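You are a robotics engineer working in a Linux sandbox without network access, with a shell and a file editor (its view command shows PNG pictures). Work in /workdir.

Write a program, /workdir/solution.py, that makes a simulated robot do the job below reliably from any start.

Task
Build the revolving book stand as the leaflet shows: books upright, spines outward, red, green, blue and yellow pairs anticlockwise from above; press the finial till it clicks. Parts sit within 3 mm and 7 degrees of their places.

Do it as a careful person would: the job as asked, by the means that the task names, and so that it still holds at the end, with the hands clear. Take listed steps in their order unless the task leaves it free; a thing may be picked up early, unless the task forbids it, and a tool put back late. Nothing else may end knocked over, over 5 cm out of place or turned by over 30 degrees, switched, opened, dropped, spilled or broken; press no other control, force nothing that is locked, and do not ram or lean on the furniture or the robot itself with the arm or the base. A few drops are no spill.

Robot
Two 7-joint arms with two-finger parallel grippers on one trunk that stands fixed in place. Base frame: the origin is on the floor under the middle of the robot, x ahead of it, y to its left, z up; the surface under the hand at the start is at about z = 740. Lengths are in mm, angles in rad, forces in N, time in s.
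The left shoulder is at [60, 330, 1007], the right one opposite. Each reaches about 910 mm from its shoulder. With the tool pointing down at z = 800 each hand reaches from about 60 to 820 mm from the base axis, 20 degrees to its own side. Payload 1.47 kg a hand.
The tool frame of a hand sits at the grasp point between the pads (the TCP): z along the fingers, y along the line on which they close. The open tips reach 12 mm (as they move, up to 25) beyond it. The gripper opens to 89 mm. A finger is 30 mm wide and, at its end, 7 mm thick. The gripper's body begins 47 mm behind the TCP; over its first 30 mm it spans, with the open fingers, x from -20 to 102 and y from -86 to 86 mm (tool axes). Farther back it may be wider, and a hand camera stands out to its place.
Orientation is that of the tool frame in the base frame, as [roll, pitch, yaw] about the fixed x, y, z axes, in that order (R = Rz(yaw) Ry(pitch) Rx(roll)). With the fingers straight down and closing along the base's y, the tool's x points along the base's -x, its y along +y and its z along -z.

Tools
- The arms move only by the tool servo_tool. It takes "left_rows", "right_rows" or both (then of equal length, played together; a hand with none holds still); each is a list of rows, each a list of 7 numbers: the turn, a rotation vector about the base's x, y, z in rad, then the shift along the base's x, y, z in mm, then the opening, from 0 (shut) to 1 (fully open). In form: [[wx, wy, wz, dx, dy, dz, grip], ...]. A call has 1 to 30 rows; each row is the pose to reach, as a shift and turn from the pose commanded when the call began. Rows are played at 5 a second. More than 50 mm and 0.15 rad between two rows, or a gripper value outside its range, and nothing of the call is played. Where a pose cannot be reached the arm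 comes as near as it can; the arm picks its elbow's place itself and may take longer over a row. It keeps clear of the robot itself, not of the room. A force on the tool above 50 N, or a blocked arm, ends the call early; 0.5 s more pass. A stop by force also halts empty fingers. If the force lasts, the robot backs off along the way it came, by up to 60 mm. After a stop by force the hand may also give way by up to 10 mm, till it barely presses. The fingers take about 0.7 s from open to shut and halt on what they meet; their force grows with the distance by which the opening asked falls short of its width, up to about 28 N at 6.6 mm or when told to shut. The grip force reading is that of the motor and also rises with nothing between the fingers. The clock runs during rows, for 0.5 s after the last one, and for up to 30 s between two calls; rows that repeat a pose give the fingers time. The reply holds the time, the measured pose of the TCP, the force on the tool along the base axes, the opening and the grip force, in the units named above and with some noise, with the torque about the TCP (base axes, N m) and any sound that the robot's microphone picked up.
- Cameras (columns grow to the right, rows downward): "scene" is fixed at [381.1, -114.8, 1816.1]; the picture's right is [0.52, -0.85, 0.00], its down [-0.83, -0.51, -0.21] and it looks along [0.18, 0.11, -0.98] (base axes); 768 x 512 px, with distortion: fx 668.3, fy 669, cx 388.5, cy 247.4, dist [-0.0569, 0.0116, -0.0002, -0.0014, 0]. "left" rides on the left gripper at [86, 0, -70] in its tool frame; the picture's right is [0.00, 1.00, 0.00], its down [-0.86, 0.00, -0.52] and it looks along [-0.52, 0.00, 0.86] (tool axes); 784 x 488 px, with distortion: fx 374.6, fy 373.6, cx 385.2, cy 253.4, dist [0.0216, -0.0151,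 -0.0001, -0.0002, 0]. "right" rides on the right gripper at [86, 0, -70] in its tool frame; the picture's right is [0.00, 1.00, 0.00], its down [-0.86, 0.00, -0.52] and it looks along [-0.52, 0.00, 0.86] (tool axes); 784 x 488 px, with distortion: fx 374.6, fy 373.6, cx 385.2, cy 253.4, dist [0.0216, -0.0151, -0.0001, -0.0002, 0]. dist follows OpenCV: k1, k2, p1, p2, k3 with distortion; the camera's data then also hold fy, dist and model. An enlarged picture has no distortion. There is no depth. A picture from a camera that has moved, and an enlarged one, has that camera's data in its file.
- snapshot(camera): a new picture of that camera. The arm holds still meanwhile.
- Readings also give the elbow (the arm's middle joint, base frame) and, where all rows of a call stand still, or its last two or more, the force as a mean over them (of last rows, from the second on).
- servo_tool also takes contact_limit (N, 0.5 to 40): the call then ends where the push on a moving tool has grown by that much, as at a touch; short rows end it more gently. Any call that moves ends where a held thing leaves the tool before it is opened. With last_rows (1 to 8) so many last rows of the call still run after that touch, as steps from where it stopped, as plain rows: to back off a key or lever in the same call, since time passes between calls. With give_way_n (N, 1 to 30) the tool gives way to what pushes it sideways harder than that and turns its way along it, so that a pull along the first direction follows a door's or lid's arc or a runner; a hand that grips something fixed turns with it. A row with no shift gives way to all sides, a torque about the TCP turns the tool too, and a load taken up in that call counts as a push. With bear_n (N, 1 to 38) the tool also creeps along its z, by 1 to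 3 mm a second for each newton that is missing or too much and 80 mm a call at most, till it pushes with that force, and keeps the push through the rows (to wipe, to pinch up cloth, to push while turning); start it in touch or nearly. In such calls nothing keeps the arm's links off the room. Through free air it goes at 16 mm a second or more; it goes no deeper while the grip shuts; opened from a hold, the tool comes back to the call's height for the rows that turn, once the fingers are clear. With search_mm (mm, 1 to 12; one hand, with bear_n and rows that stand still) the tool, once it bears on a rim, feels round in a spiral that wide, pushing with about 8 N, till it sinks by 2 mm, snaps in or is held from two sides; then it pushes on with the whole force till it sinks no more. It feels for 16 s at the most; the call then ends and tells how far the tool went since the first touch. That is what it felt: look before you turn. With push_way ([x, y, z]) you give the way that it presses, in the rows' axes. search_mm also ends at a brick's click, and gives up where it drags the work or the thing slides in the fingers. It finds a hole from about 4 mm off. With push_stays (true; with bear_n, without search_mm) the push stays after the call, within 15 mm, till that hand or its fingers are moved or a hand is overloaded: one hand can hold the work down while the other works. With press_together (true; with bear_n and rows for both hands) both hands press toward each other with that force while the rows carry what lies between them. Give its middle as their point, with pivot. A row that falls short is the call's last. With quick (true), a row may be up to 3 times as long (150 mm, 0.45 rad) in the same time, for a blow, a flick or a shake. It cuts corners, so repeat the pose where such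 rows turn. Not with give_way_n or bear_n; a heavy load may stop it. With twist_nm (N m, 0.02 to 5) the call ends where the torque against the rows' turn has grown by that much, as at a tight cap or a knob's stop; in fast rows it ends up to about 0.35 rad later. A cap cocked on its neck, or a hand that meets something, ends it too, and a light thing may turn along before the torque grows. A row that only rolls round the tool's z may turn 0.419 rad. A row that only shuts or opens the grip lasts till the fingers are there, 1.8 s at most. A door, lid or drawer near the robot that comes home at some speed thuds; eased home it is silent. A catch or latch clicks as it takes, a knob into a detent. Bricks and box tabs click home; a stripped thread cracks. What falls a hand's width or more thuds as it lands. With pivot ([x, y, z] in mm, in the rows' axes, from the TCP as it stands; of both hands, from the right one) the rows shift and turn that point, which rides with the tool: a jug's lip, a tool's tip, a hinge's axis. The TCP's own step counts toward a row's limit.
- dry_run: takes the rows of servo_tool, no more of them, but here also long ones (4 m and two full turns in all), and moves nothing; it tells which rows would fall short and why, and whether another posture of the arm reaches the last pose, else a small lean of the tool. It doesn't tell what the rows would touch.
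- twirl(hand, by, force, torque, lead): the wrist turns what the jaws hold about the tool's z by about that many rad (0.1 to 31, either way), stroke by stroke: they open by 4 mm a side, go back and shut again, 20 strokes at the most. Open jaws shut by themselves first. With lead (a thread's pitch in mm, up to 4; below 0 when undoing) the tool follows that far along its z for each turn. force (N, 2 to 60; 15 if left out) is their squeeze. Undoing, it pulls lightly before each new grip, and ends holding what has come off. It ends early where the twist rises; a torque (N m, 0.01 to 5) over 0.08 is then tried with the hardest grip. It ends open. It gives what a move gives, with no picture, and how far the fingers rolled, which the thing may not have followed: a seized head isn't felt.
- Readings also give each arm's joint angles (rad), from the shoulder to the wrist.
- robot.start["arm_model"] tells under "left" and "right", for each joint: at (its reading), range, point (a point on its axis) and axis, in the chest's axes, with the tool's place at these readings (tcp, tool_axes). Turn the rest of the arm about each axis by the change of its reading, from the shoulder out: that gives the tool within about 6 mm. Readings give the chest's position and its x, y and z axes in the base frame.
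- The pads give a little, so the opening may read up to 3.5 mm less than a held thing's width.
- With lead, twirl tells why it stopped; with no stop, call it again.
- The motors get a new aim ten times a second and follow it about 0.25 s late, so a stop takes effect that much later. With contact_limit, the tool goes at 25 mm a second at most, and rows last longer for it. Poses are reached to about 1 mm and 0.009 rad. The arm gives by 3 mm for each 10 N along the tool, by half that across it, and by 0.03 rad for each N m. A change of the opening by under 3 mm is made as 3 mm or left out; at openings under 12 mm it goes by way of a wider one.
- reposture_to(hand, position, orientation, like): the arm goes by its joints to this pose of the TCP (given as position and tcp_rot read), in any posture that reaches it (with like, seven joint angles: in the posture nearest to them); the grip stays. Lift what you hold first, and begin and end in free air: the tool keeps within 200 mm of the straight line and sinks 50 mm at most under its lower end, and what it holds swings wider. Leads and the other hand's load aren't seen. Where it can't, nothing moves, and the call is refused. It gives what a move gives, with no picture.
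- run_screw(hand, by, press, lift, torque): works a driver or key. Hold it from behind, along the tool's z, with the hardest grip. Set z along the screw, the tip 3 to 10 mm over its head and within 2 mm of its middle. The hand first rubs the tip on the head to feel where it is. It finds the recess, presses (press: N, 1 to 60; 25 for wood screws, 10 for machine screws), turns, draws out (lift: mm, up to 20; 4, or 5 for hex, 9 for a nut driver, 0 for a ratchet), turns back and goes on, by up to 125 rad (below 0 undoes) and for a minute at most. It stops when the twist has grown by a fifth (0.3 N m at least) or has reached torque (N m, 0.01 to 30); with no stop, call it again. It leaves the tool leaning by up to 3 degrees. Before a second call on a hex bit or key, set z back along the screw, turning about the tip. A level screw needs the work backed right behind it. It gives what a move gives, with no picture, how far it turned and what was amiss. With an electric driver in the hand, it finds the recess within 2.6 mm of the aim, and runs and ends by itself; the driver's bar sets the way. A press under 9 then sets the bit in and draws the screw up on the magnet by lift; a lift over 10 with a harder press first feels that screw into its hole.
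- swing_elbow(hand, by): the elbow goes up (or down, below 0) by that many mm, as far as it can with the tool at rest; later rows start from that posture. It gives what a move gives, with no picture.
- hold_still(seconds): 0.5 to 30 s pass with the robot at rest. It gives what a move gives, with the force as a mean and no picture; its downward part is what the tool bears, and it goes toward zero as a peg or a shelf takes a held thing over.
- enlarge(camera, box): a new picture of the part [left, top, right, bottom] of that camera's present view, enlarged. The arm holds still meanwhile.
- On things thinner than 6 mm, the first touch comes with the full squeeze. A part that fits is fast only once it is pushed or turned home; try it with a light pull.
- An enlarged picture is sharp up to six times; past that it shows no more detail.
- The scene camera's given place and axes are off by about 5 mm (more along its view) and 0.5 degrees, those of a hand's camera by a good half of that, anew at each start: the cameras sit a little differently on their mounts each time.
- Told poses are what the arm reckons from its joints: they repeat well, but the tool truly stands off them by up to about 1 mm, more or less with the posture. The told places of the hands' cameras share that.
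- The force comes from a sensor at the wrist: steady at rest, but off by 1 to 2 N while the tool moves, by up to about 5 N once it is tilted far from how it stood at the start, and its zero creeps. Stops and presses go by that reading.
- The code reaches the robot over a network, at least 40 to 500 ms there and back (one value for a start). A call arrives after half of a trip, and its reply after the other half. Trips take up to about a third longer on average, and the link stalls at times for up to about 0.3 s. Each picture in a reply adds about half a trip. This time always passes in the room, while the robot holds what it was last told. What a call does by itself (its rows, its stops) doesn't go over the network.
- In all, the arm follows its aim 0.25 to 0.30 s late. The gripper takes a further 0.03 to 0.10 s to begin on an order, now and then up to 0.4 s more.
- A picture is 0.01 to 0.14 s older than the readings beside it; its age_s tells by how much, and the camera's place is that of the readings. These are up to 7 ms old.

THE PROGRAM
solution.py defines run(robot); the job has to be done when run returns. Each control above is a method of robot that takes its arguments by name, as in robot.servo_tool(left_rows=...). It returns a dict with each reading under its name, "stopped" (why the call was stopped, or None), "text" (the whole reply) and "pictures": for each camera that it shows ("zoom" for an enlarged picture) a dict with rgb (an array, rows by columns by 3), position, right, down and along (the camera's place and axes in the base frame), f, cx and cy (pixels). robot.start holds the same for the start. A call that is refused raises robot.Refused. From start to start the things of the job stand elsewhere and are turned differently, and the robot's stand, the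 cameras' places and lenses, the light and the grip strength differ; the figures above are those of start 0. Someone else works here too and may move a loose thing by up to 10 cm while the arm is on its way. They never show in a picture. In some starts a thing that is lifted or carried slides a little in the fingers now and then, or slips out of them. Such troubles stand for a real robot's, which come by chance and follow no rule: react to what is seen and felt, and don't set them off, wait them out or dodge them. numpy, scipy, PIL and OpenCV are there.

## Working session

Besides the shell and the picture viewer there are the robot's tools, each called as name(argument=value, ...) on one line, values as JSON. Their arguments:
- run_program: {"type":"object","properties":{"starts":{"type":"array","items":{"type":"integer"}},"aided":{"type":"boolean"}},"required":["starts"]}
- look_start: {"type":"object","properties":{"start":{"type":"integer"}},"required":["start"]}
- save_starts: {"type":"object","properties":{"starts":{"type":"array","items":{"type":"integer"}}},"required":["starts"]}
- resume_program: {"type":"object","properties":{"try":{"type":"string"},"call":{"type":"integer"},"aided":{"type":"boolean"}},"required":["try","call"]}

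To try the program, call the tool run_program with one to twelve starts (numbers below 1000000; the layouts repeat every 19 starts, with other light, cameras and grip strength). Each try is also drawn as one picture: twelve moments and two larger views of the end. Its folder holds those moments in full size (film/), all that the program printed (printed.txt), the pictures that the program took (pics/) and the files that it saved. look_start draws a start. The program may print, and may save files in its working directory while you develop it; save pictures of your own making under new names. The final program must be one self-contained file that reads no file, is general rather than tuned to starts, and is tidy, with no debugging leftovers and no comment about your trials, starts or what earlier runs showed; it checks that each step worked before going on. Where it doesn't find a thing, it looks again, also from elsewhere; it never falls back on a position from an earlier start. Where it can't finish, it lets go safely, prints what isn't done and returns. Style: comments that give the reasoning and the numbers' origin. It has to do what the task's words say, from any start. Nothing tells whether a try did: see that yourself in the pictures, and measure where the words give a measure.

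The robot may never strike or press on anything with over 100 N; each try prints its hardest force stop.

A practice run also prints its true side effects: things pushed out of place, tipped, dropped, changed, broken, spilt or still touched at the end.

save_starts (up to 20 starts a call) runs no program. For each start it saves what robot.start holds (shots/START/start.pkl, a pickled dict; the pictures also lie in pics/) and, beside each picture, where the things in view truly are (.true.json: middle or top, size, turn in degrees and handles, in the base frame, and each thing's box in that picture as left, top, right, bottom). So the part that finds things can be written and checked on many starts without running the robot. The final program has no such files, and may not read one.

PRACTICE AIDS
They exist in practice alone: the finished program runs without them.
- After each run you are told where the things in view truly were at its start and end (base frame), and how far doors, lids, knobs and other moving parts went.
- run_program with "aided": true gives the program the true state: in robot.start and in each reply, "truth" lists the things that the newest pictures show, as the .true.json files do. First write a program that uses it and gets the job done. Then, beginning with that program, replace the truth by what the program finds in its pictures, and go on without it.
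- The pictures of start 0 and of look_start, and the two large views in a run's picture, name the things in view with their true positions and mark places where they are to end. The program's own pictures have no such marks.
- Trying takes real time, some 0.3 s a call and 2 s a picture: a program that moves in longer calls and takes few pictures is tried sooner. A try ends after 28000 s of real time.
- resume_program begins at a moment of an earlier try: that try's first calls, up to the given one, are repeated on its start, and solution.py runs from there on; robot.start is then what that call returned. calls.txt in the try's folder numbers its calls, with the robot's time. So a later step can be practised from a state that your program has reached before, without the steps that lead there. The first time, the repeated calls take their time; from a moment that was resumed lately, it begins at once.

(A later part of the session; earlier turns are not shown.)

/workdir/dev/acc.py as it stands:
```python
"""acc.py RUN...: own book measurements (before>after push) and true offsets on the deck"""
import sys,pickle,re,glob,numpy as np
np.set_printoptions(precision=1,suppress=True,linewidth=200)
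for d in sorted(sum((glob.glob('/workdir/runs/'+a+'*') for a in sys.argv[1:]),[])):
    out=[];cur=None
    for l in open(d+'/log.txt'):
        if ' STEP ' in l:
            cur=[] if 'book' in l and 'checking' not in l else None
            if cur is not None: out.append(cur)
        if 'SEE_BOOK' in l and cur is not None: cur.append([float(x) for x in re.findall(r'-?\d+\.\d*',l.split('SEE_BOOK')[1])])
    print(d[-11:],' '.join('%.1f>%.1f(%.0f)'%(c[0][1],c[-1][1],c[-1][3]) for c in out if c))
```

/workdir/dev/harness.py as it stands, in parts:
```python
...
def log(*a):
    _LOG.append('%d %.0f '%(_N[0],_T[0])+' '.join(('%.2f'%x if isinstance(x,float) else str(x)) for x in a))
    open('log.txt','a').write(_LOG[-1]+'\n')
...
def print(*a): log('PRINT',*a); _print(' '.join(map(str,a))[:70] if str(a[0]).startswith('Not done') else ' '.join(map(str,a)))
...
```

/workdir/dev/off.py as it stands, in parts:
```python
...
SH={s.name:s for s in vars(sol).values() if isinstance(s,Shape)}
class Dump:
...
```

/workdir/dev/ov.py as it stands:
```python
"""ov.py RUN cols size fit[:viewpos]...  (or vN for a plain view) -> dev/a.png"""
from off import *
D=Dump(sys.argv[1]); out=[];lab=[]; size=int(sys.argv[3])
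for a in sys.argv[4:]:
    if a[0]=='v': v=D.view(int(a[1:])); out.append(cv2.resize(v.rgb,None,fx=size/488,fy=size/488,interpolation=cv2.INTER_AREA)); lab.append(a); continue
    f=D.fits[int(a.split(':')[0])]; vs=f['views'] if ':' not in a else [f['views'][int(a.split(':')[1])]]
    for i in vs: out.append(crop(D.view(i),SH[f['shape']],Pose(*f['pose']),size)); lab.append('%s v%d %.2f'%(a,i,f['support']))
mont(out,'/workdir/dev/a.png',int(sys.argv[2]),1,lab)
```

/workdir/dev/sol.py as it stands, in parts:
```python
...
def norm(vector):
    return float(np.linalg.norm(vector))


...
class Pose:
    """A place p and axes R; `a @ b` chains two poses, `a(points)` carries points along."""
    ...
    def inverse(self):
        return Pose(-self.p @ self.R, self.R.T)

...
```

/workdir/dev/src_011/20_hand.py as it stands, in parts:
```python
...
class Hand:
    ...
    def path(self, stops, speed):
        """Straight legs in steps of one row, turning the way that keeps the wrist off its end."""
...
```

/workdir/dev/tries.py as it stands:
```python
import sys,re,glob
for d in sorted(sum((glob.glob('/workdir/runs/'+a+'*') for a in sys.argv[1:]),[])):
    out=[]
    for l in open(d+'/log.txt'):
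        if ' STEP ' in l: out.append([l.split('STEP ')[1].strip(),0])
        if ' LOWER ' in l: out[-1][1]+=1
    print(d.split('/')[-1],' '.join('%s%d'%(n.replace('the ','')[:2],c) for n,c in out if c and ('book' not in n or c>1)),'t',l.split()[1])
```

```bash
cd /workdir && cat > dev/st.sh <<'E'
#!/bin/bash
# st.sh RUN "step name" [regex]
awk -v s="STEP $2" 'index($0,s){f=1;next} /STEP/{f=0} f' /workdir/runs/$1/log.txt | grep -E -- "${3:-.}" | sed 's/  */ /g; s/\[ /[/g; s/ \]/]/g; s/.*\bZZZ//; s/{.stopped.: .stopped in row \([0-9]*\).*the force on the tool changed by as much.*/TOUCH r\1/; s/(.contact_limit., /CL/; s/, /,/g' | cut -c1-${W:-170}
E
chmod +x dev/st.sh; python3 dev/tries.py 020; python3 dev/acc.py 020; dev/st.sh 020_start57 "blue book 2" | grep -B4 "attempt [127]" | grep -v fit#;  dev/st.sh 020_start50 "blue book 2" | grep -B3 "attempt [1]" | grep -v fit#
```

```text
020_start46 fo1 be1 lo2 pa1 pa1 pa1 pa2 po1 po1 po1 po1 to1 fi1 t 1245
020_start47 be1 lo1 pa1 pa1 pa1 pa6 po1 po1 po1 po1 bl5 t 1805
020_start48 be1 lo1 pa1 pa1 pa1 pa1 po1 po1 po1 po1 gr2 bl7 t 1749
020_start49 be1 lo1 pa1 pa1 pa1 pa1 po1 po1 po1 po1 to1 fi1 t 1105
020_start50 fo1 be1 lo1 pa1 pa1 pa1 pa1 po1 po1 po1 po1 to1 fi2 t 1477
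020_start51 fo1 be1 lo1 pa1 pa1 pa26 pa1 po1 po1 po1 po1 to3 fi1 t 1565
020_start52 fo1 be1 lo2 pa1 pa1 pa30 pa2 t 1090
020_start53 fo1 be1 lo1 pa1 pa1 pa1 pa1 po1 po1 po1 po1 to1 fi1 t 1366
020_start57 fo1 be1 lo1 pa1 pa1 pa1 pa1 po1 po1 po1 po1 to1 fi1 t 1377
020_start59 be1 lo1 pa1 pa1 pa1 pa1 po1 po1 po1 po1 re3 re2 gr2 ye2 to1 fi1 t 1476
020_start61 fo1 be1 lo2 pa1 pa2 pa1 pa1 po1 po1 po1 po1 gr2 to1 fi1 t 1572
020_start62 fo1 be2 lo1 pa1 pa1 pa1 pa1 po1 po1 po1 po1 gr2 to1 fi2 t 1547
020_start46 0.5>0.2(0) 0.5>0.7(-0) 0.3>0.1(-0) 0.4>0.0(-0) -0.5>-0.3(0) 0.3>0.1(-0) -0.9>-0.3(0) 0.1>0.7(-0)
020_start47 -0.4>-0.7(-0) -0.8>-0.2(-0) 0.7>0.1(-0) 0.2>-0.1(-1)
020_start48 -0.1>0.2(-0) 0.5>0.1(-1) 0.9>0.4(0) 1.0>0.6(-0) -0.3>0.0(-0) 0.7>0.7(-1) -0.5>0.3(0) -0.1>-0.6(-0)
020_start49 -0.3>0.2(-0) 0.1>0.4(-0) 0.4>0.2(-0) 0.4>-0.1(-0) -0.3>-0.1(-0) 0.0>0.0(-0) -0.7>-1.1(0) -0.4>-0.1(0)
020_start50 0.4>0.0(-1) 0.1>0.3(-0) -0.1>-0.3(-0) 1.1>1.2(-0) 0.5>-0.2(0) -0.6>-0.1(-0) -0.4>-0.1(0) 0.1>-0.5(-0)
020_start51 -0.8>-0.1(-0) -0.2>0.0(-0) 0.9>0.5(0) 1.2>0.7(-0) -0.7>-0.4(-0) -0.5>0.3(-0) -0.1>-0.3(-0) -0.9>-0.2(-0)
020_start52 
020_start53 -0.6>-0.9(-1) 0.1>0.2(-0) 0.1>-0.0(-0) 0.6>0.6(-1) 0.5>0.2(-1) 0.7>0.5(-0) 0.0>0.3(-0) 0.3>-0.0(-0)
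020_start57 0.6>0.8(-0) 0.0>0.1(-1) 0.9>0.2(-0) 0.0>0.0(-0) -0.2>-0.4(-0) 0.1>-0.5(-0) 0.0>-0.2(0) 0.1>1.2(-0)
020_start59 -0.1>-0.3(0) -0.4>-0.0(-0) 0.8>0.3(-0) 0.1>0.2(-0) 0.3>-0.1(0) 0.5>0.1(0) -0.6>-0.1(0) -0.6>-0.3(-0)
020_start61 -0.8>-0.4(0) 0.6>0.6(-0) 0.5>0.2(-0) 0.2>-0.2(-0) 0.2>-0.2(-0) -0.3>-0.6(-0) -0.4>-0.4(0) -0.5>-0.3(0)
020_start62 -0.4>-0.3(-1) -0.5>-0.0(-1) 0.5>0.7(-0) 0.8>1.5(-1) 0.5>0.4(-1) 0.2>0.2(-1) -0.6>-0.1(-0) 0.9>1.0(-0)
634 954 SEE_BOOK [22.69 0.09 -0.04] yaw 0.74 lean [-0.35 -0.14]
635 956 . r ser 3 [20.2 -3. -49.9] -> [633.2,19.7,897.7] F [0.5,0.4,-0.7] o 12.20 j357 [-0.06 0.1 0.47] 
636 958 . r ser 17 [6.5 4. -81.1] CL5) -> [635.7,21.6,873.2] F [0.8,0.6,0.7] o 12.20 j357 [-0.05 0.1 0.46] TOUCH r8
636 958 PRINT blue book 2,attempt 1: the fingers met something on their way to the blue book
--
648 980 SEE_BOOK [22.25 0.35 -0.03] yaw -0.27 lean [-0.49 -0.05]
649 981 . r ser 3 [18.3 -2.8 -50.] -> [631.0,20.6,897.4] F [0.7,0.4,-0.7] o 11.50 j357 [-0.02 0.08 0.46] 
650 984 . r ser 17 [7.2 4.4 -81.1] CL5) -> [634.0,22.5,872.6] F [0.9,0.7,1.0] o 11.50 j357 [-0.02 0.08 0.45] TOUCH r8
650 984 PRINT blue book 2,attempt 2: the fingers met something on their way to the blue book
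--
719 1109 SEE_BOOK [20.13 -0.15 0.1] yaw -1.55 lean [0.03 -0.12]
720 1110 . r ser 3 [18.1 -2.5 -50.] -> [629.0,22.8,897.5] F [0.8,0.2,-0.5] o 11.50 j357 [-0.19 0.21 0.39] 
721 1113 . r ser 17 [5.8 3.5 -81.2] CL5) -> [631.4,24.0,871.4] F [1.2,0.3,0.9] o 11.50 j357 [-0.18 0.21 0.39] TOUCH r8
721 1113 PRINT blue book 2,attempt 7: the fingers met something on their way to the blue book
628 1004 SEE_BOOK [22.78 -0.56 -0.] yaw 0.72 lean [-0.38 0.14]
629 1006 . r ser 3 [19.3 -3.7 -50.] -> [645.4,-2.6,897.8] F [0.7,-1.0,0.0] o 12.00 j357 [-0.2 0.23 0.4] 
630 1009 . r ser 17 [6.7 3.8 -81.2] CL5) -> [648.6,-1.2,872.2] F [1.0,-0.7,0.9] o 12.00 j357 [-0.19 0.23 0.39] TOUCH r8
630 1009 PRINT blue book 2,attempt 1: the fingers met something on their way to the blue book
```

```bash
cd /workdir && cat dev/t_stock.py | head -30; dev/st.sh 020_start51 "partition 3" "fit#|PICK|PRINT" | head -14;  dev/st.sh 020_start51 "partition 3" "LOWER|PRINT" | sed 's/.*None//' | paste - - - -
```

```text
from off import *
def load(run):
    b=Job.__new__(Job); b.loose=[];b.built=[];b.fixtures=np.zeros((1,3)); b.hints=[];b.tried=[];b.doubted=[];b.deck=None;b.trying=None
    if run.startswith('006'):
        L=pickle.load(open('/workdir/runs/'+run+'/log.pkl','rb')); H={'left':FH(),'right':FH()}
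        b.overviews={s:[mkview(e['pic'],H[s]) for e in L if e['side']==s] for s in H}
        for s in H: H[s].balance=b.overviews[s][0].felt_balance(); H[s].side=s
        T=[t for e in L for t in e['truth']]
    else:
        D=Dump(run); H=D.h; b.overviews={'right':[D.view(i) for i in range(2,6)],'left':[D.view(i) for i in range(6,10)]}
        T=[t for e in D.views[2:10] for t in e['truth'] or []]
    for s,h in H.items():
        h.__class__=Hand; h.sign=1 if s=='left' else -1; h.aim=tool_pose([400,330*h.sign,1000],0); h.joints=np.zeros(7); h.thing=None
    b.left,b.right=H['left'],H['right']; b.working=b.left
    return b,T
if __name__=='__main__':
  for run in sys.argv[1:]:
    b,T=load(run); t0=time.time()
    b.review(b.right); b.review(b.left); line=run+' missing %s '%[(k.name,c) for k,c in b.missing()]; t1=time.time()
    for t in b.loose:
        d=[(norm(t.middle[:2]-q['centre'][:2]),q) for q in T if t.shape.name in q['name']]
        d=min(d,key=lambda x:x[0]) if d else (0,None)
        h=b.right if t.shape in PARTS_OF['right'] else b.left
        ok=b.choose(h,t,{BOOK:book_grasps,FINIAL:finial_grasps,POST:post_grasps}.get(t.shape,plain_grasps)); g=b.trying
        if 8<d[0]<35 or d[0]>110 or not ok: line+=' | %s d%.0f %s'%(t,d[0],ok or (g and 'aside w%.0f tilt %.2f room %.1f cost %.0f'%(g.width,np.arcsin(g.R[2,0]),h.room(b.obstacles(t),g,g.opening),g.cost)))
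    pickle.dump([(t.shape.name,t.pose.p,t.pose.R,t.cover) for t in b.loose],open('/tmp/stock_%s.pkl'%run,'wb'))
    print(line,'%.0fs %.1fs'%(t1-t0,time.time()-t1),flush=True)
183 304 fit#124 partition [47] s=0.83 [497.02 45.4 747.66] yaw 90.08 lean [-0.11 -0.32] step [1.02 1.09 -0.47] [0.07 -0.38 0.1]
186 307 fit#125 partition [48] s=0.95 [496.61 44.79 747.47] yaw 89.86 lean [0.08 -0.27] step [-0.57 0.27 -0.19] [0.19 0.05 -0.22]
186 307 PICK partition [496.66 44.81 747.9] yaw 89.86 lean [0. -0.] up [0. 0. 1.] bottom 748.00 grasp [496.66 44.81 835.51] yaw -90.14 lean [-0. 0.] w 5.00 room 15.00 cos
190 312 fit#126 partition [49] s=0.84 [497.07 44.68 747.71] yaw 90.33 lean [-0.03 0.12] step [0.33 -0.04 -0.21] [-0.03 0.08 0.45]
198 328 fit#127 partition [50] s=0.00 [434.99 -105.56 883.34] yaw -179.72 lean [-0.3 -0.] step [0. 0. 0.] [0. 0. 0.]
198 328 fit#128 partition [50] s=0.00 [434.99 -105.56 883.34] yaw -179.72 lean [-0.3 -0.] step [0. 0. 0.] [0. 0. 0.]
198 328 fit#129 partition [50] s=0.00 [434.99 -105.56 883.34] yaw -179.72 lean [-0.3 -0.] step [0. 0. 0.] [0. 0. 0.]
198 328 fit#130 partition [50] s=0.00 [434.99 -105.56 883.34] yaw -179.72 lean [-0.3 -0.] step [0. 0. 0.] [0. 0. 0.]
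198 328 fit#131 partition [50] s=0.63 [434.99 -105.61 883.34] yaw -179.51 lean [-0.3 0.03] step [0. 0.01 -0.] [0.04 -0. 0.21]
199 328 fit#132 lower deck [51] s=0.93 [479.03 -118.29 765.5] yaw -0.09 lean [0.15 0.11] step [0.11 0.35 -0.02] [-0.24 0.33 -0.25]
201 330 fit#133 partition [52] s=0.00 [431.13 -103.44 797.85] yaw -179.97 lean [0.04 0.32] step [0. 0. 0.] [0. 0. 0.]
201 330 fit#134 partition [52] s=0.00 [431.13 -103.44 797.85] yaw -179.97 lean [0.04 0.32] step [0. 0. 0.] [0. 0. 0.]
201 330 fit#135 partition [52] s=0.00 [431.13 -103.44 797.85] yaw -179.97 lean [0.04 0.32] step [0. 0. 0.] [0. 0. 0.]
201 330 fit#136 partition [52] s=0.00 [431.13 -103.44 797.85] yaw -179.97 lean [0.04 0.32] step [0. 0. 0.] [0. 0. 0.]
 [434.78 -104.92 775.99] 771.55	 [435.08 -105.82 776.09] 771.55	 [435.78 -104.53 776.19] 771.55	 [435.65 -104.7 775.99] 771.57
 [434.1 -105.38 776.09] 771.57	 [435.83 -104.84 776.29] 771.57	 [434.76 -104.43 784.29] 771.41	 [434.66 -104.68 784.19] 771.41
 [434.86 -104.84 784.29] 771.41	 [434.19 -104.25 784.09] 771.42	 [434.63 -103.77 783.39] 771.42	 [436.17 -103.91 783.89] 771.42
 [434.88 -104.3 783.29] 771.61	 [436.13 -103.37 783.69] 771.61	 [435.49 -102.41 783.5] 771.61	 [435.31 -103.37 783.1] 771.45
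 [436.52 -102.64 783.49] 771.45	 [434.83 -102.41 782.99] 771.45	 [436.67 -103.41 783.29] 771.45	 [436.27 -101.1 782.99] 771.45
 [435.43 -103.53 782.89] 771.45	 [437. -103.47 783.39] 771.42	 [434.46 -103.13 783.09] 771.42	 [435.74 -104.74 783.29] 771.42
389 522 PRINT partition 3,attempt 1: the partition does not go into the deck	 [497.18 44.66 768.79] 747.90	409 563 PRINT partition 3,attempt 2: the partition is not where it was seen	 [436.52 -103.97 771.22] 771.35
```

```bash
cd /workdir && for k in partition post book ring finial "top deck" "lower deck"; do echo -n "$k: "; cat runs/0{16,20}_*/log.txt | grep -E "SEE_LOAD.*$k n" | sed 's/.* n \([0-9]*\) .*/\1/' | uniq | sort -n | head -22 | tr '\n' ' '; echo; done; dev/st.sh 020_start52 "partition 3" "SEE_LOAD|LOWER|PRINT|PICK" | head -12 | cut -c1-120; dev/st.sh 020_start52 "partition 3" "fit#" | head -5; cd dev; python3 ov.py 020_start51 3 420 fit126 fit131 fit137 v49 v52 v54; grep -n "^PARTITION" -A8 ../src/12_shapes.py
```

```text
partition: 6 13 15 16 17 17 17 17 17 17 17 18 18 18 18 18 18 18 19 19 19 19 
post: 8 10 10 10 11 11 12 12 13 14 14 14 14 15 16 16 16 16 17 17 17 17 
book: 15 15 15 15 15 15 16 16 17 17 17 18 18 18 19 19 19 20 20 21 22 22 
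ring: 57 57 60 61 61 62 63 63 63 64 66 66 66 
finial: 23 24 24 24 25 25 25 26 26 27 27 27 27 28 28 28 
top deck: 76 83 86 86 87 87 88 88 89 90 90 90 90 91 92 92 
lower deck: 98 104 108 111 113 116 123 124 127 127 127 129 130 130 132 132 133 133 134 136 
219 398 PICK partition [395.45 46.48 747.9] yaw 90.17 lean [0. -0.] up [0. 0. 1.] bottom 748.00 grasp [395.45 46.48 835.
231 419 SEE_LOAD partition n 20 moved [-0.16 0.17 -0.09] [-0.17 -0.02 0.07]
234 422 SEE_LOAD partition n 20 moved [8.13 0.45 -0.19] [-0.39 6.39 0.09]
236 425 PRINT partition 3,attempt 1: the left arm met something
237 426 PRINT partition 3,attempt 2: the left arm met something
247 450 LOWER partition None [396.01 46.51 771.35] 747.90
265 476 PICK partition [394.86 44.39 754.34] yaw 89.57 lean [-0. -0.] up [0. -0. 1.] bottom 754.44 grasp [394.86 44.39 8
276 494 SEE_LOAD partition n 6 moved [0. 0.31 0.] [-0.09 0. 0.29]
279 497 SEE_LOAD partition n 6 moved [0. -0.07 -0.] [0.1 0. 0.12]
288 507 LOWER partition None [417.24 -117.18 776.49] 771.37
289 507 SEE_LOAD partition n 6 moved [-0. 0.26 0.] [-0.23 -0. -0.02]
298 519 LOWER partition None [416.65 -118.62 776.4] 771.37
216 394 fit#180 partition [53] s=0.82 [397.07 43.57 745.71] yaw 89.52 lean [-0.87 1.16] step [-1.38 0.62 -2.85] [-1.06 0.87 -0.54]
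219 398 fit#181 partition [54] s=0.98 [395.39 46.52 747.55] yaw 90.17 lean [0.07 -0.3] step [1.77 0.94 1.9] [0.95 -1.46 0.65]
223 403 fit#182 partition [55] s=0.89 [395.04 46.52 747.73] yaw 89.57 lean [0.17 -0.] step [0.03 0.42 0.1] [0.04 0.05 -0.46]
231 419 fit#183 partition [56] s=0.40 [416.18 -116.79 882.64] yaw -179.58 lean [-0.15 -0.39] step [-0.14 -0. 0.09] [0. 0.01 0.]
231 419 fit#184 partition [56] s=0.60 [416.26 -116.73 874.51] yaw -179.58 lean [-0.23 -0.39] step [-0.09 0. -8.04] [0. 0.1 0.]
126:PARTITION_BOX = ((-25.85, -2.5, 0.1), (25.85, 2.5, 88.9))
127:PARTITION = Shape("partition", "pale", [box_edges(PARTITION_BOX, 5)], [PARTITION_BOX])
128-POST = Turned("post", "wood",
129-              [(0, 2), (4, 3.9), (8, 3.9), (8.01, 6.7), (17, 6.7), (19, 4.8), (22, 6.3), (26, 4.6), (42, 6.2),
130-               (54, 6.2), (70, 4.7), (75, 6.3), (79, 4.8), (81, 6.7), (89, 6.7), (89.01, 3.9), (94, 3.9),
131-               (98.2, 2.2)],
132-              [(8.01, 6.7, 30), (89, 6.7, 36), (98.2, 2.2, 16)], [((-6.5, -6.5, 0), (6.5, 6.5, 98))], 2.5)
133-FINIAL = Turned("finial", "brass", [(0, 11), (13, 11), (15.5, 5.8), (21, 9.7), (24, 9.9), (31, 4)],
134-                [(0, 11, 40), (0, 4.2, 20), (13, 11, 40), (31, 4, 12)], [((-10, -10, 0), (10, 10, 31))], 1.2)
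135-FINIAL_DROOP = 0.11    # on its side it tips by this angle onto its bulbTraceback (most recent call last):
  File "/workdir/dev/ov.py", line 6, in <module>
    f=D.fits[int(a.split(':')[0])]; vs=f['views'] if ':' not in a else [f['views'][int(a.split(':')[1])]]
             ~~~^^^^^^^^^^^^^^^^^
ValueError: invalid literal for int() with base 10: 'fit126'
```

View /workdir/dev/a.png

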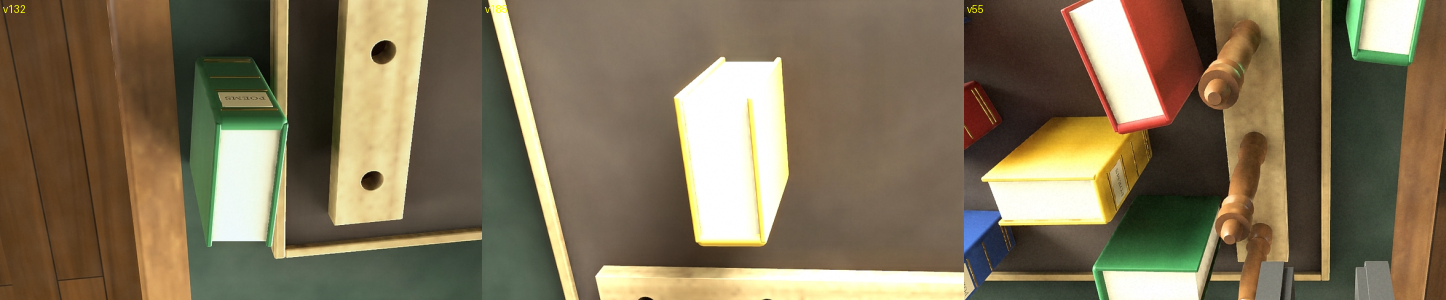

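```bash
cd /workdir/dev; cat ov.py; python3 ov.py 020_start51 3 420 126 131 137 v49 v52 v54; sed -n 1,75p ../src/12_shapes.py
```

```text
"""ov.py RUN cols size fit[:viewpos]...  (or vN for a plain view) -> dev/a.png"""
from off import *
D=Dump(sys.argv[1]); out=[];lab=[]; size=int(sys.argv[3])
for a in sys.argv[4:]:
    if a[0]=='v': v=D.view(int(a[1:])); out.append(cv2.resize(v.rgb,None,fx=size/488,fy=size/488,interpolation=cv2.INTER_AREA)); lab.append(a); continue
    f=D.fits[int(a.split(':')[0])]; vs=f['views'] if ':' not in a else [f['views'][int(a.split(':')[1])]]
    for i in vs: out.append(crop(D.view(i),SH[f['shape']],Pose(*f['pose']),size)); lab.append('%s v%d %.2f'%(a,i,f['support']))
mont(out,'/workdir/dev/a.png',int(sys.argv[2]),1,lab)
# ---------------------------------------------------------------------------------------------
# Shapes. Sizes were measured in enlarged hand-camera pictures of the kit. Each part's frame
# lies in the middle of its underside with z up.
# ---------------------------------------------------------------------------------------------

FOOT_HEIGHT, SPINDLE_HEIGHT, RING_HEIGHT = 18.0, 156.0, 8.0
PLATE, STOREY, TOP_PLATE, BOSS = 15.0, 80.0, 8.0, 14.0
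HOLE_AT, SLOT_AT, SLOT_DEPTH, PIN_DEPTH = 65.0, (44.0, -13.5), 9.0, 8.0
DECK_SEAT = TABLE + FOOT_HEIGHT + RING_HEIGHT
TOP_SEAT = DECK_SEAT + PLATE + STOREY
POST_TIPS = TOP_SEAT + 10
FINIAL_SEAT = TOP_SEAT + TOP_PLATE + BOSS + 1
SPINDLE_TOP = TABLE + SPINDLE_HEIGHT


def line(a, b, count):
    """Edge samples are rows of a point and the edge's direction there."""
    a, b = np.array(a, float), np.array(b, float)
    shares = (np.arange(count) + 1) / (count + 1)
    return np.c_[a + np.outer(shares, b - a), np.tile((b - a) / norm(b - a), (count, 1))]


def circle(centre, radius, count):
    a = np.arange(count) * 2 * PI / count
    return np.c_[centre + radius * np.c_[np.cos(a), np.sin(a), 0 * a], -np.sin(a), np.cos(a), 0 * a]


def fourfold(*samples):
    rows = np.vstack(samples).reshape(-1, 3)
    return np.vstack([(rows @ turn_z(k * PI / 2).T).reshape(-1, 6) for k in range(4)])


def box_corners(box):
    return grid(*zip(*box))


def box_points(box, spacing):
    return grid(*[np.linspace(a, b, int((b - a) / spacing) + 2) for a, b in zip(*box)])


def box_edges(box, spacing):
    return np.vstack([line(a, b, max(8, int(norm(b - a) / spacing)))
                      for a, b in itertools.combinations(box_corners(box), 2) if (a != b).sum() == 1])


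def behind_boxes(points, eye, boxes):
    """Which points a box hides. Boxes are shrunk by 0.3 mm so as not to hide their own edges."""
    hidden = np.zeros(len(points), bool)
    way = eye - points + 1e-9
    for low, high in boxes:
        a, b = (np.add(low, 0.3) - points) / way, (np.add(high, -0.3) - points) / way
        enter, leave = np.minimum(a, b).max(1), np.maximum(a, b).min(1)
        hidden |= (enter < leave) & (leave > 0) & (enter < 1)
    return hidden


def gap_to(points, pose, boxes):
    """The gap between boxes at a pose and the nearest of these points."""
    q = pose.inverse()(points)
    return min(np.linalg.norm(np.maximum(np.maximum(low - q, q - high), 0), axis=1).min() for low, high in boxes)


class Shape:
    """A part's colour, its visible edges, boxes that block the view, and points that fill its bulk."""

    def __init__(self, name, colour, edges, boxes, bulk=None):
        self.name, self.colour, self.boxes = name, colour, boxes
        self.edges = np.vstack([np.zeros((0, 6)), *edges])
        self.cloud = np.vstack([box_points(box, 7) for box in bulk or boxes])
        self.middle = UP * self.cloud[:, 2].max() / 2

    @property
    def size(self):
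        return np.ptp(self.cloud, axis=0)
```

View /workdir/dev/a.png

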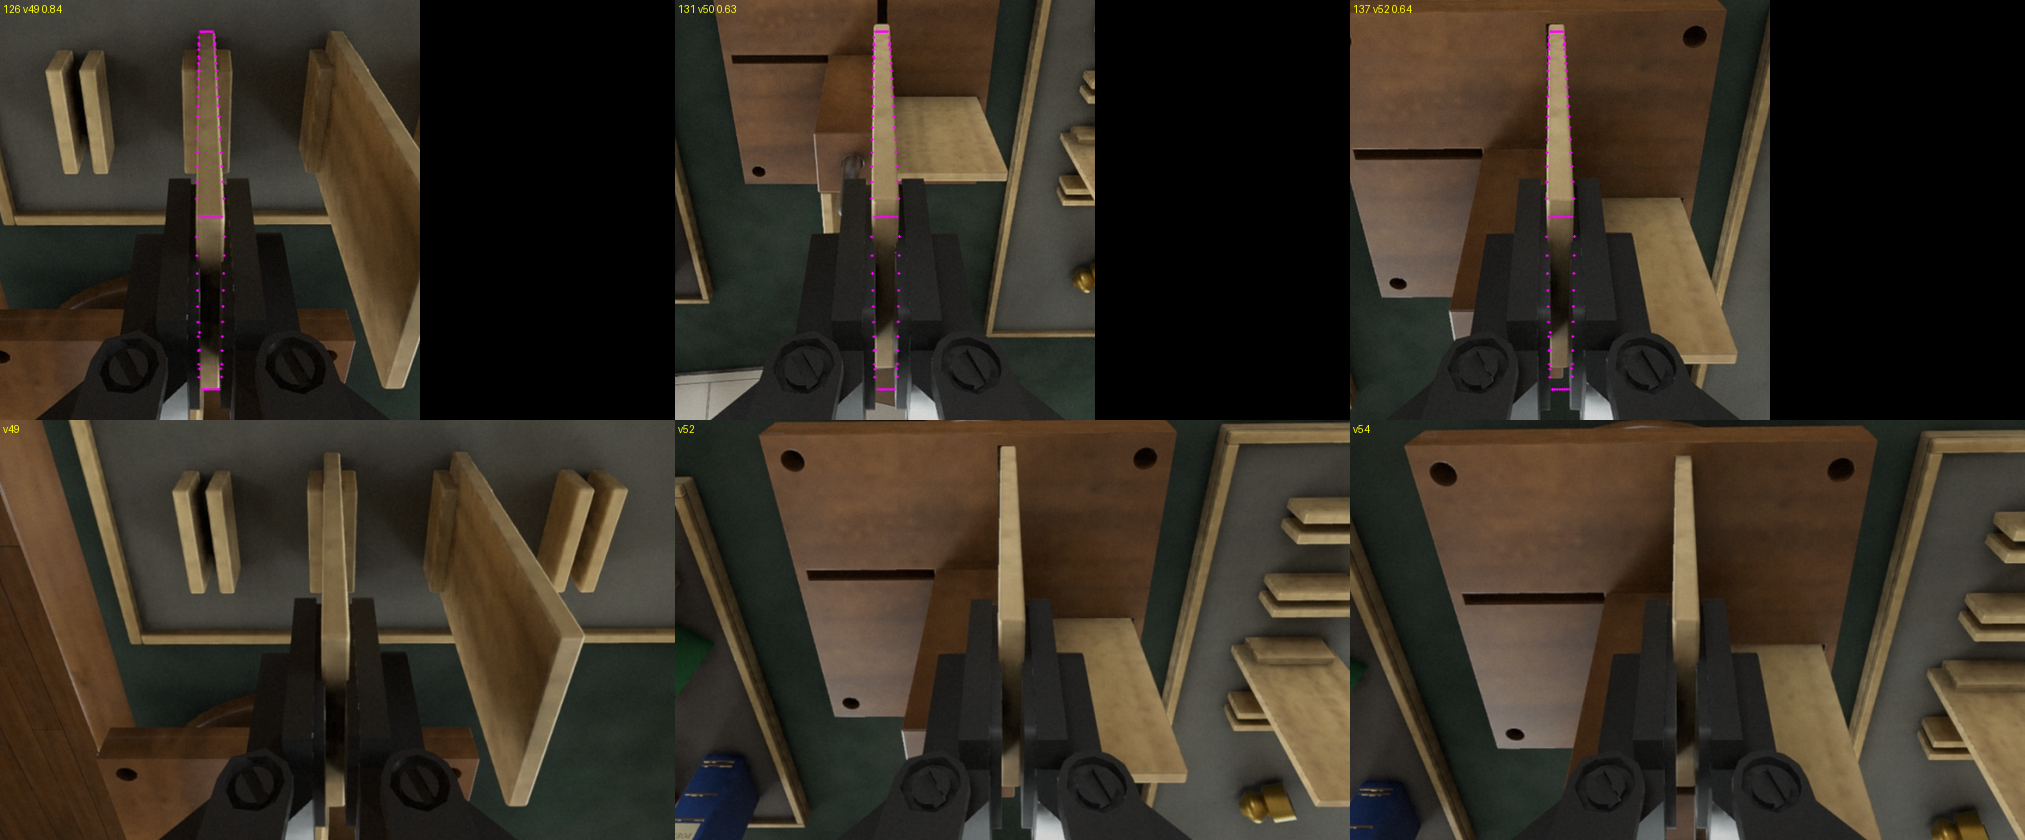

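```bash
cd /workdir; dev/st.sh 020_start52 "partition 3" "fit#|PRINT| \. " | sed -n '/fit#183/,/attempt 2/p' | cut -c1-150; dev/st.sh 020_start59 "red book 1" "SEE_LOAD|LOWER|PRINT" ; dev/st.sh 020_start59 "red book 2" "SEE_LOAD|LOWER|PRINT"; dev/st.sh 020_start59 "red book 1" "fit#.* book" | head -14| cut -c1-140; cd dev;  python3 ov.py 020_start52 5 330 182 183 184 187 193
```

```text
231 419 fit#183 partition [56] s=0.40 [416.18 -116.79 882.64] yaw -179.58 lean [-0.15 -0.39] step [-0.14 -0. 0.09] [0. 0.01 0.]
231 419 fit#184 partition [56] s=0.60 [416.26 -116.73 874.51] yaw -179.58 lean [-0.23 -0.39] step [-0.09 0. -8.04] [0. 0.1 0.]
231 419 fit#185 partition [56] s=0.55 [413.14 -116.81 882.2] yaw -179.58 lean [1.73 -0.37] step [0.51 0. -0.37] [0. -1.86 0.]
231 419 fit#186 partition [56] s=0.90 [417.86 -116.69 870.29] yaw -179.58 lean [0.26 -0.39] step [-2.31 -0. -12.26] [0. -0.4 0.]
231 419 fit#187 partition [56] s=0.71 [416.18 -116.61 882.64] yaw -179.65 lean [-0.15 -0.56] step [-0. 0.04 0.] [-0.17 0. -0.07]
232 419 fit#188 lower deck [57] s=0.97 [459.57 -129.84 765.47] yaw 0.29 lean [0.05 -0.43] step [-0.05 0.25 -0.09] [0.17 0.07 0.15]
233 422 . l ser 5 [-4.5 1.2 -85.3] -> [410.9,-115.5,885.8] F [0.5,0.1,-0.8] o 4.80 j357 [0.4 -0.2 -2.09] 
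234 422 fit#189 partition [58] s=0.40 [411.36 -115.15 797.7] yaw -179.67 lean [-0.15 -0.55] step [-0.03 -0. -0.] [0. 0.03 0.]
234 422 fit#190 partition [58] s=0.50 [411.54 -115.07 788.7] yaw -179.67 lean [-0.22 -0.55] step [-0.09 0. -9.01] [0. 0.11 0.]
234 422 fit#191 partition [58] s=0.70 [403.16 -115.2 797.89] yaw -179.67 lean [6.28 -0.51] step [0.01 -0. -0.23] [0. -6.4 0.]
234 422 fit#192 partition [58] s=0.80 [403.45 -115.21 798.69] yaw -179.67 lean [3.48 -0.53] step [3.27 -0. 0.87] [0. -3.6 0.]
234 422 fit#193 partition [58] s=0.68 [403.15 -114.82 797.89] yaw -179.79 lean [6.28 -0.85] step [-0. 0.05 -0.] [-0.33 0. -0.09]
235 422 fit#194 lower deck [59] s=0.96 [459.57 -130.11 765.5] yaw 0.27 lean [0.18 -0.24] step [0.1 -0.11 0.03] [-0.19 0.12 -0.02]
236 425 . l ser 2 [2.9 -1. -14.9] -> [412.8,-118.9,879.5] F [-3.0,1.8,12.4] o 5.20 j357 [0.38 -0.29 -2.01] 
236 425 PRINT partition 3,attempt 1: the left arm met something
237 426 . l ser 4 [0. 0. 129.7] -> [413.8,-116.9,1000.4] F [0.2,-0.2,-1.1] o 4.80 j357 [0.42 -0.22 -2.08] 
237 426 PRINT partition 3,attempt 2: the left arm met something
361 586 SEE_LOAD red book n 23 moved [-0.15 -0.05 -4.06] [-0.05 -0.04 0.06]
365 593 SEE_LOAD red book n 23 moved [-1.77 -0.58 1.81] [0.31 -2.73 -0.09]
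368 597 LOWER red book None [421.39 -51.12 784.35] 780.70
369 597 SEE_LOAD red book n 23 moved [0.02 -0.07 0.06] [0.08 -0.01 0.03]
369 597 PRINT red book 1,attempt 1: the red book does not go down onto the deck
377 615 LOWER red book None [509.34 -265.15 751.88] 748.00
406 664 SEE_LOAD red book n 50 moved [0.06 -0.02 -0.03] [-0.17 0.01 0.04]
410 671 SEE_LOAD red book n 50 moved [0.01 0.11 0.] [-0.04 -0.01 -0.1]
417 680 LOWER red book None [422.08 -52.05 780.23] 780.77
445 722 SEE_LOAD red book n 22 moved [0.01 0.12 -0.07] [-0.01 0.02 -0.18]
449 729 SEE_LOAD red book n 22 moved [0.4 -0.48 -9.3] [0.54 0.07 -0.1]
451 731 PRINT red book 2,attempt 1: the right arm met something
452 733 PRINT red book 2,attempt 2: the right arm met something
460 750 LOWER red book None [509.13 -264.55 760.9] 748.00
488 796 SEE_LOAD red book n 25 moved [0.05 0.02 0.06] [0.02 0.02 -0.15]
492 802 SEE_LOAD red book n 25 moved [-0.07 -0.01 -0.02] [-0.02 -0.05 -0.09]
497 809 LOWER red book None [421.92 -83.13 779.97] 780.60
347 568 fit#208 book [100] s=0.88 [508.92 -265.47 747.2] yaw 171.04 lean [-0.25 -0.06] step [0.58 0.56 -0.8] [-0. 0.08 0.15]
347 568 fit#209 book [100] s=0.88 [508.92 -265.46 747.12] yaw 171.05 lean [-0.28 -0.05] step [0.02 -0.01 -0.08] [0. 0.03 0.01]
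347 568 fit#210 book [100] s=0.60 [510.8 -265.74 747.14] yaw -8.77 lean [-0.28 -0.07] step [-0.32 0.02 -0.08] [0.01 -0.03 0.19]
350 572 fit#211 book [101] s=0.92 [509.16 -265.28 747.74] yaw 171.12 lean [-0.25 0.01] step [-0.22 -0.24 0.62] [0.06 -0.02 0.07]
354 577 fit#212 book [102] s=0.88 [509.18 -265.27 747.3] yaw 171.16 lean [0.4 0.64] step [-0.21 -0.37 -0.65] [0.65 -0.3 0.14]
361 586 fit#213 book [103] s=0.35 [421.33 -51.6 883.69] yaw 179.19 lean [-1.94 -0.08] step [-0.12 0. -0.14] [-0. -0. 0.]
361 586 fit#214 book [103] s=0.87 [420.9 -51.6 887.88] yaw 179.19 lean [-1.9 -0.08] step [0.13 0. 4.07] [-0. -0.04 0.]
361 586 fit#215 book [103] s=0.66 [420.9 -51.6 887.88] yaw 179.13 lean [-1.9 -0.03] step [-0. -0.07 -0.] [0.05 -0. -0.06]
365 593 fit#217 book [105] s=0.43 [420.65 -51.51 789.37] yaw 179.60 lean [-1.96 -0.2] step [0.47 0. 0.15] [0. -0.11 -0.]
365 593 fit#218 book [105] s=0.57 [421.43 -51.52 793.03] yaw 179.60 lean [-2.15 -0.2] step [-0.26 -0. 3.71] [-0. 0.07 0.]
365 593 fit#219 book [105] s=0.87 [419.56 -51.49 787.41] yaw 179.60 lean [0.65 -0.22] step [-1.05 -0. -0.97] [-0. -2.73 0.]
365 593 fit#220 book [105] s=0.69 [419.56 -50.89 787.41] yaw 179.73 lean [0.65 -0.53] step [-0. -0.23 -0.] [-0.31 -0. 0.13]
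369 597 fit#222 book [107] s=0.87 [421.47 -51.07 784.09] yaw 179.68 lean [-2.1 -0.16] step [-0.03 0. -0.05] [-0. -0.01 0.]
369 597 fit#223 book [107] s=0.67 [421.47 -51. 784.09] yaw 179.66 lean [-2.11 -0.23] step [-0. -0. -0.] [-0.08 -0. -0.02]
```

View /workdir/dev/a.png

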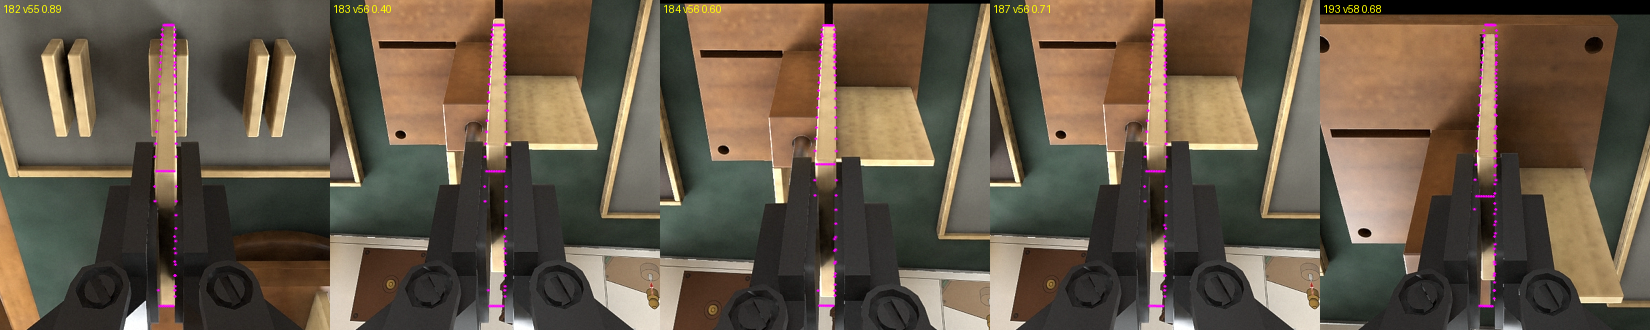

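```bash
cd /workdir/dev; cat > mk_loads.py <<'E'
"""collects every grip (trace view + later see_load views, with truth) into /tmp/loads.pkl"""
from off import *
import re,os
G=[]
for d in sorted(sum((glob.glob('/workdir/runs/%s_*'%a) for a in sys.argv[1:]),[])):
    D=Dump(os.path.basename(d)); g=None; last=None; touched=False
    for l in open(d+'/log.txt'):
        if ' PICK ' in l: g=None; want=True; touched=False; name=l.split('PICK ')[1].split(' [')[0]
        m=re.search(r'fit#(\d+) ',l)
        if m:
            last=int(m.group(1)); f=D.fits[last]
            if g is None and len(f['views'])==1 and D.views[f['views'][0]]['load']:
                v=D.views[f['views'][0]]
                g=dict(run=os.path.basename(d),name=name,mount=D.d['mount'][v['side']],balance=D.d['balance'][v['side']],views=[dict(v,n=f['views'][0],fit=f['pose'],touched=False)]); G.append(g)
        if ' LOWER ' in l: touched=True
        if 'SEE_LOAD' in l and g and len(g['views'])<5:
            f=D.fits[last]; g['views'].append(dict(D.views[f['views'][0]],n=f['views'][0],fit=f['pose'],touched=touched))
G=[g for g in G if len(g['views'])>1]
for g in G:
    sh=SH[g['views'][0]['load'][0]]
    for v in g['views']:
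        T=Pose(*v['tool']); m=Pose(*v['fit'])(sh.middle); v['est']=T.inverse()(m)
        c=[np.array(t['centre'],float) for t in v['truth'] or [] if sh.name in t['name'] and 'centre' in t and 'board' not in t['name']]
        c=min(c,key=lambda c:norm(c-m)) if c else None
        v['true']=T.inverse()(c) if c is not None and norm(c-m)<20 else np.full(3,np.nan); v['truth']=None
pickle.dump(G,open('/tmp/loads.pkl','wb')); print(len(G))
for i,g in enumerate(G):
    v0=g['views'][0]
    if any(np.nanmax(abs(np.r_[0,v['true']-v0['true'],v['est']-v0['est']]))>1.5 for v in g['views']):
        print(i,g['run'][:3]+g['run'][9:],g['name'],' | '.join('%st%.1f,%.1f e%.1f,%.1f'%('*'*v['touched'],*(v['true']-v0['true'])[[0,2]],*(v['est']-v0['est'])[[0,2]]) for v in g['views'][1:4]))
E
python3 mk_loads.py 014 016 020
```

```text
481
5 01431 partition t3.2,1.1 e2.7,0.6
14 01432 partition t-1.7,-1.2 e0.1,-0.1 | t-1.8,-1.4 e0.1,-0.1
15 01432 partition t-1.5,0.8 e0.1,-0.1 | t-1.3,0.1 e0.1,-0.1
36 01433 partition t-1.4,-0.2 e-0.0,-0.2 | t-1.6,-0.2 e-0.0,-0.1
57 01434 partition tnan,nan e0.2,3.4 | tnan,nan e0.3,3.4
65 01434 green book t0.8,4.4 e2.5,3.4 | t1.2,4.0 e2.2,3.7
66 01434 blue book t0.5,0.5 e-0.0,-0.1 | t-1.4,2.7 e-1.4,2.4
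89 01436 yellow book tnan,nan e-0.3,1.4 | tnan,nan e-0.4,1.5
115 01635 partition t1.7,-0.3 e0.1,0.0 | t1.3,-0.1 e0.2,-0.1
120 01635 post t-0.8,0.2 e0.0,0.0 | t-1.6,0.6 e0.0,0.0
127 01635 blue book t-1.5,0.3 e-0.0,-0.0 | t-1.5,-0.6 e-0.0,-0.1
164 01639 green book t0.2,-0.2 e-0.4,1.6 | t0.2,0.1 e-0.5,1.7
197 01644 partition t-2.7,0.9 e0.2,0.2 | t-1.7,0.8 e0.2,-0.0
215 01645 partition t0.1,4.4 e-0.0,3.0 | t0.1,4.0 e0.0,2.9
218 01645 partition tnan,nan e-0.0,5.8 | tnan,nan e-0.0,5.8
226 01645 green book t-0.1,0.4 e-0.3,1.3 | t-1.2,2.1 e-2.2,0.6
230 01645 yellow book tnan,nan e1.1,2.0 | tnan,nan e1.1,2.0
235 01646 partition t-0.5,-0.1 e0.1,-0.1 | t0.0,4.8 e0.2,5.4
236 01646 partition t-0.7,6.7 e0.1,7.0 | t-0.7,11.4 e2.8,5.0 | *t2.6,10.9 e2.8,11.7
246 01646 green book t-0.8,-0.5 e-0.5,1.4 | t-0.3,-0.1 e-0.5,1.5
247 01646 blue book t-1.5,2.2 e-0.9,1.5 | t-1.6,2.0 e-0.9,1.6
248 01646 blue book t-0.9,-0.1 e-0.4,1.6 | t-2.0,1.7 e-1.3,3.4
257 02046 partition t-0.8,3.2 e0.1,2.6 | t-1.2,2.6 e0.1,2.7
265 02046 red book t-1.6,2.7 e-1.4,1.7 | t-1.7,2.6 e-1.4,1.8
266 02046 green book t-0.5,-0.0 e-0.0,0.1 | t0.1,-0.5 e-0.0,0.1
267 02046 green book t-1.0,-0.5 e-0.3,1.5 | t-0.6,0.4 e-0.4,1.5
277 02047 partition tnan,nan e0.1,5.9 | tnan,nan e0.1,5.9
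278 02047 partition t0.4,4.6 e0.3,4.0 | t0.8,4.5 e0.3,4.0
280 02047 post t0.8,1.1 e0.1,-0.0 | t0.3,0.3 e0.1,-0.0
282 02047 post t-0.4,12.3 e0.4,12.9 | t-0.5,12.3 e0.5,12.9
288 02047 blue book t-1.1,-0.6 e0.1,0.0 | t-0.9,0.2 e0.0,0.0 | *t0.6,2.3 e1.4,2.2
289 02047 blue book t-0.6,-0.2 e-0.0,0.1 | t-0.0,-0.5 e-0.0,0.0 | *t-0.4,-0.5 e0.0,0.0
291 02047 blue book t-0.2,-0.0 e-0.0,0.0 | t0.1,-0.2 e-0.0,0.0 | *t-0.3,-0.5 e0.0,-0.0
295 02048 partition t0.4,6.5 e0.0,6.2 | t0.9,6.6 e0.1,6.2
297 02048 partition t-0.2,12.9 e0.2,12.2 | t0.7,12.4 e0.3,12.2
305 02048 green book t1.8,3.1 e1.5,2.6 | t1.9,2.2 e1.4,2.7
325 02049 blue book t-0.0,-0.6 e-0.4,1.5 | t-0.2,-0.3 e-0.4,1.5
327 02049 yellow book tnan,nan e-0.3,1.4 | tnan,nan e-0.3,1.5
353 02051 partition tnan,nan e0.1,-0.1 | tnan,nan e0.2,5.7
354 02051 partition t-0.5,4.6 e-0.0,0.0 | t-0.1,5.1 e0.0,0.0 | *t-0.0,4.6 e0.0,-0.0
369 02051 top deck t-0.3,2.6 e2.3,1.0 | *t0.2,2.5 e2.2,1.0
373 02052 lower deck t-0.8,5.5 e-0.1,5.2
376 02052 partition t-1.5,12.8 e-0.1,-0.1 | t-1.4,12.9 e3.0,-0.0
400 02057 lower deck t-2.9,-0.8 e0.0,0.0
401 02057 partition t1.4,0.3 e0.1,0.0 | t2.1,0.5 e0.1,-0.0
403 02057 partition t-2.5,0.5 e0.1,-0.0 | t-2.5,-0.1 e0.2,-0.0
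427 02059 post t-0.3,1.8 e0.0,-0.0 | t-0.6,1.3 e0.0,-0.0
429 02059 red book t-0.7,2.5 e-0.1,-4.1 | t-0.9,1.9 e-0.2,-2.2 | *t-1.3,1.5 e-0.2,-2.1
431 02059 red book t-0.4,0.2 e0.0,-0.1 | t-1.8,2.7 e0.4,-9.4
464 02062 partition t-0.1,0.5 e0.1,-0.1 | t0.5,-0.2 e0.1,-0.2
469 02062 post t0.0,0.4 e0.2,0.4 | t-0.2,0.9 e0.2,0.4
472 02062 red book t-1.0,-0.7 e-0.0,-0.1 | t-1.6,-0.2 e-0.0,0.0
474 02062 green book t-1.1,-0.2 e0.1,-0.1 | t-1.4,-0.3 e0.2,-0.0
475 02062 blue book t1.1,-0.5 e0.0,-0.0 | t1.6,-0.4 e0.1,-0.1
476 02062 blue book t1.6,0.5 e-0.0,-0.1 | t1.3,-0.2 e0.0,-0.1
```

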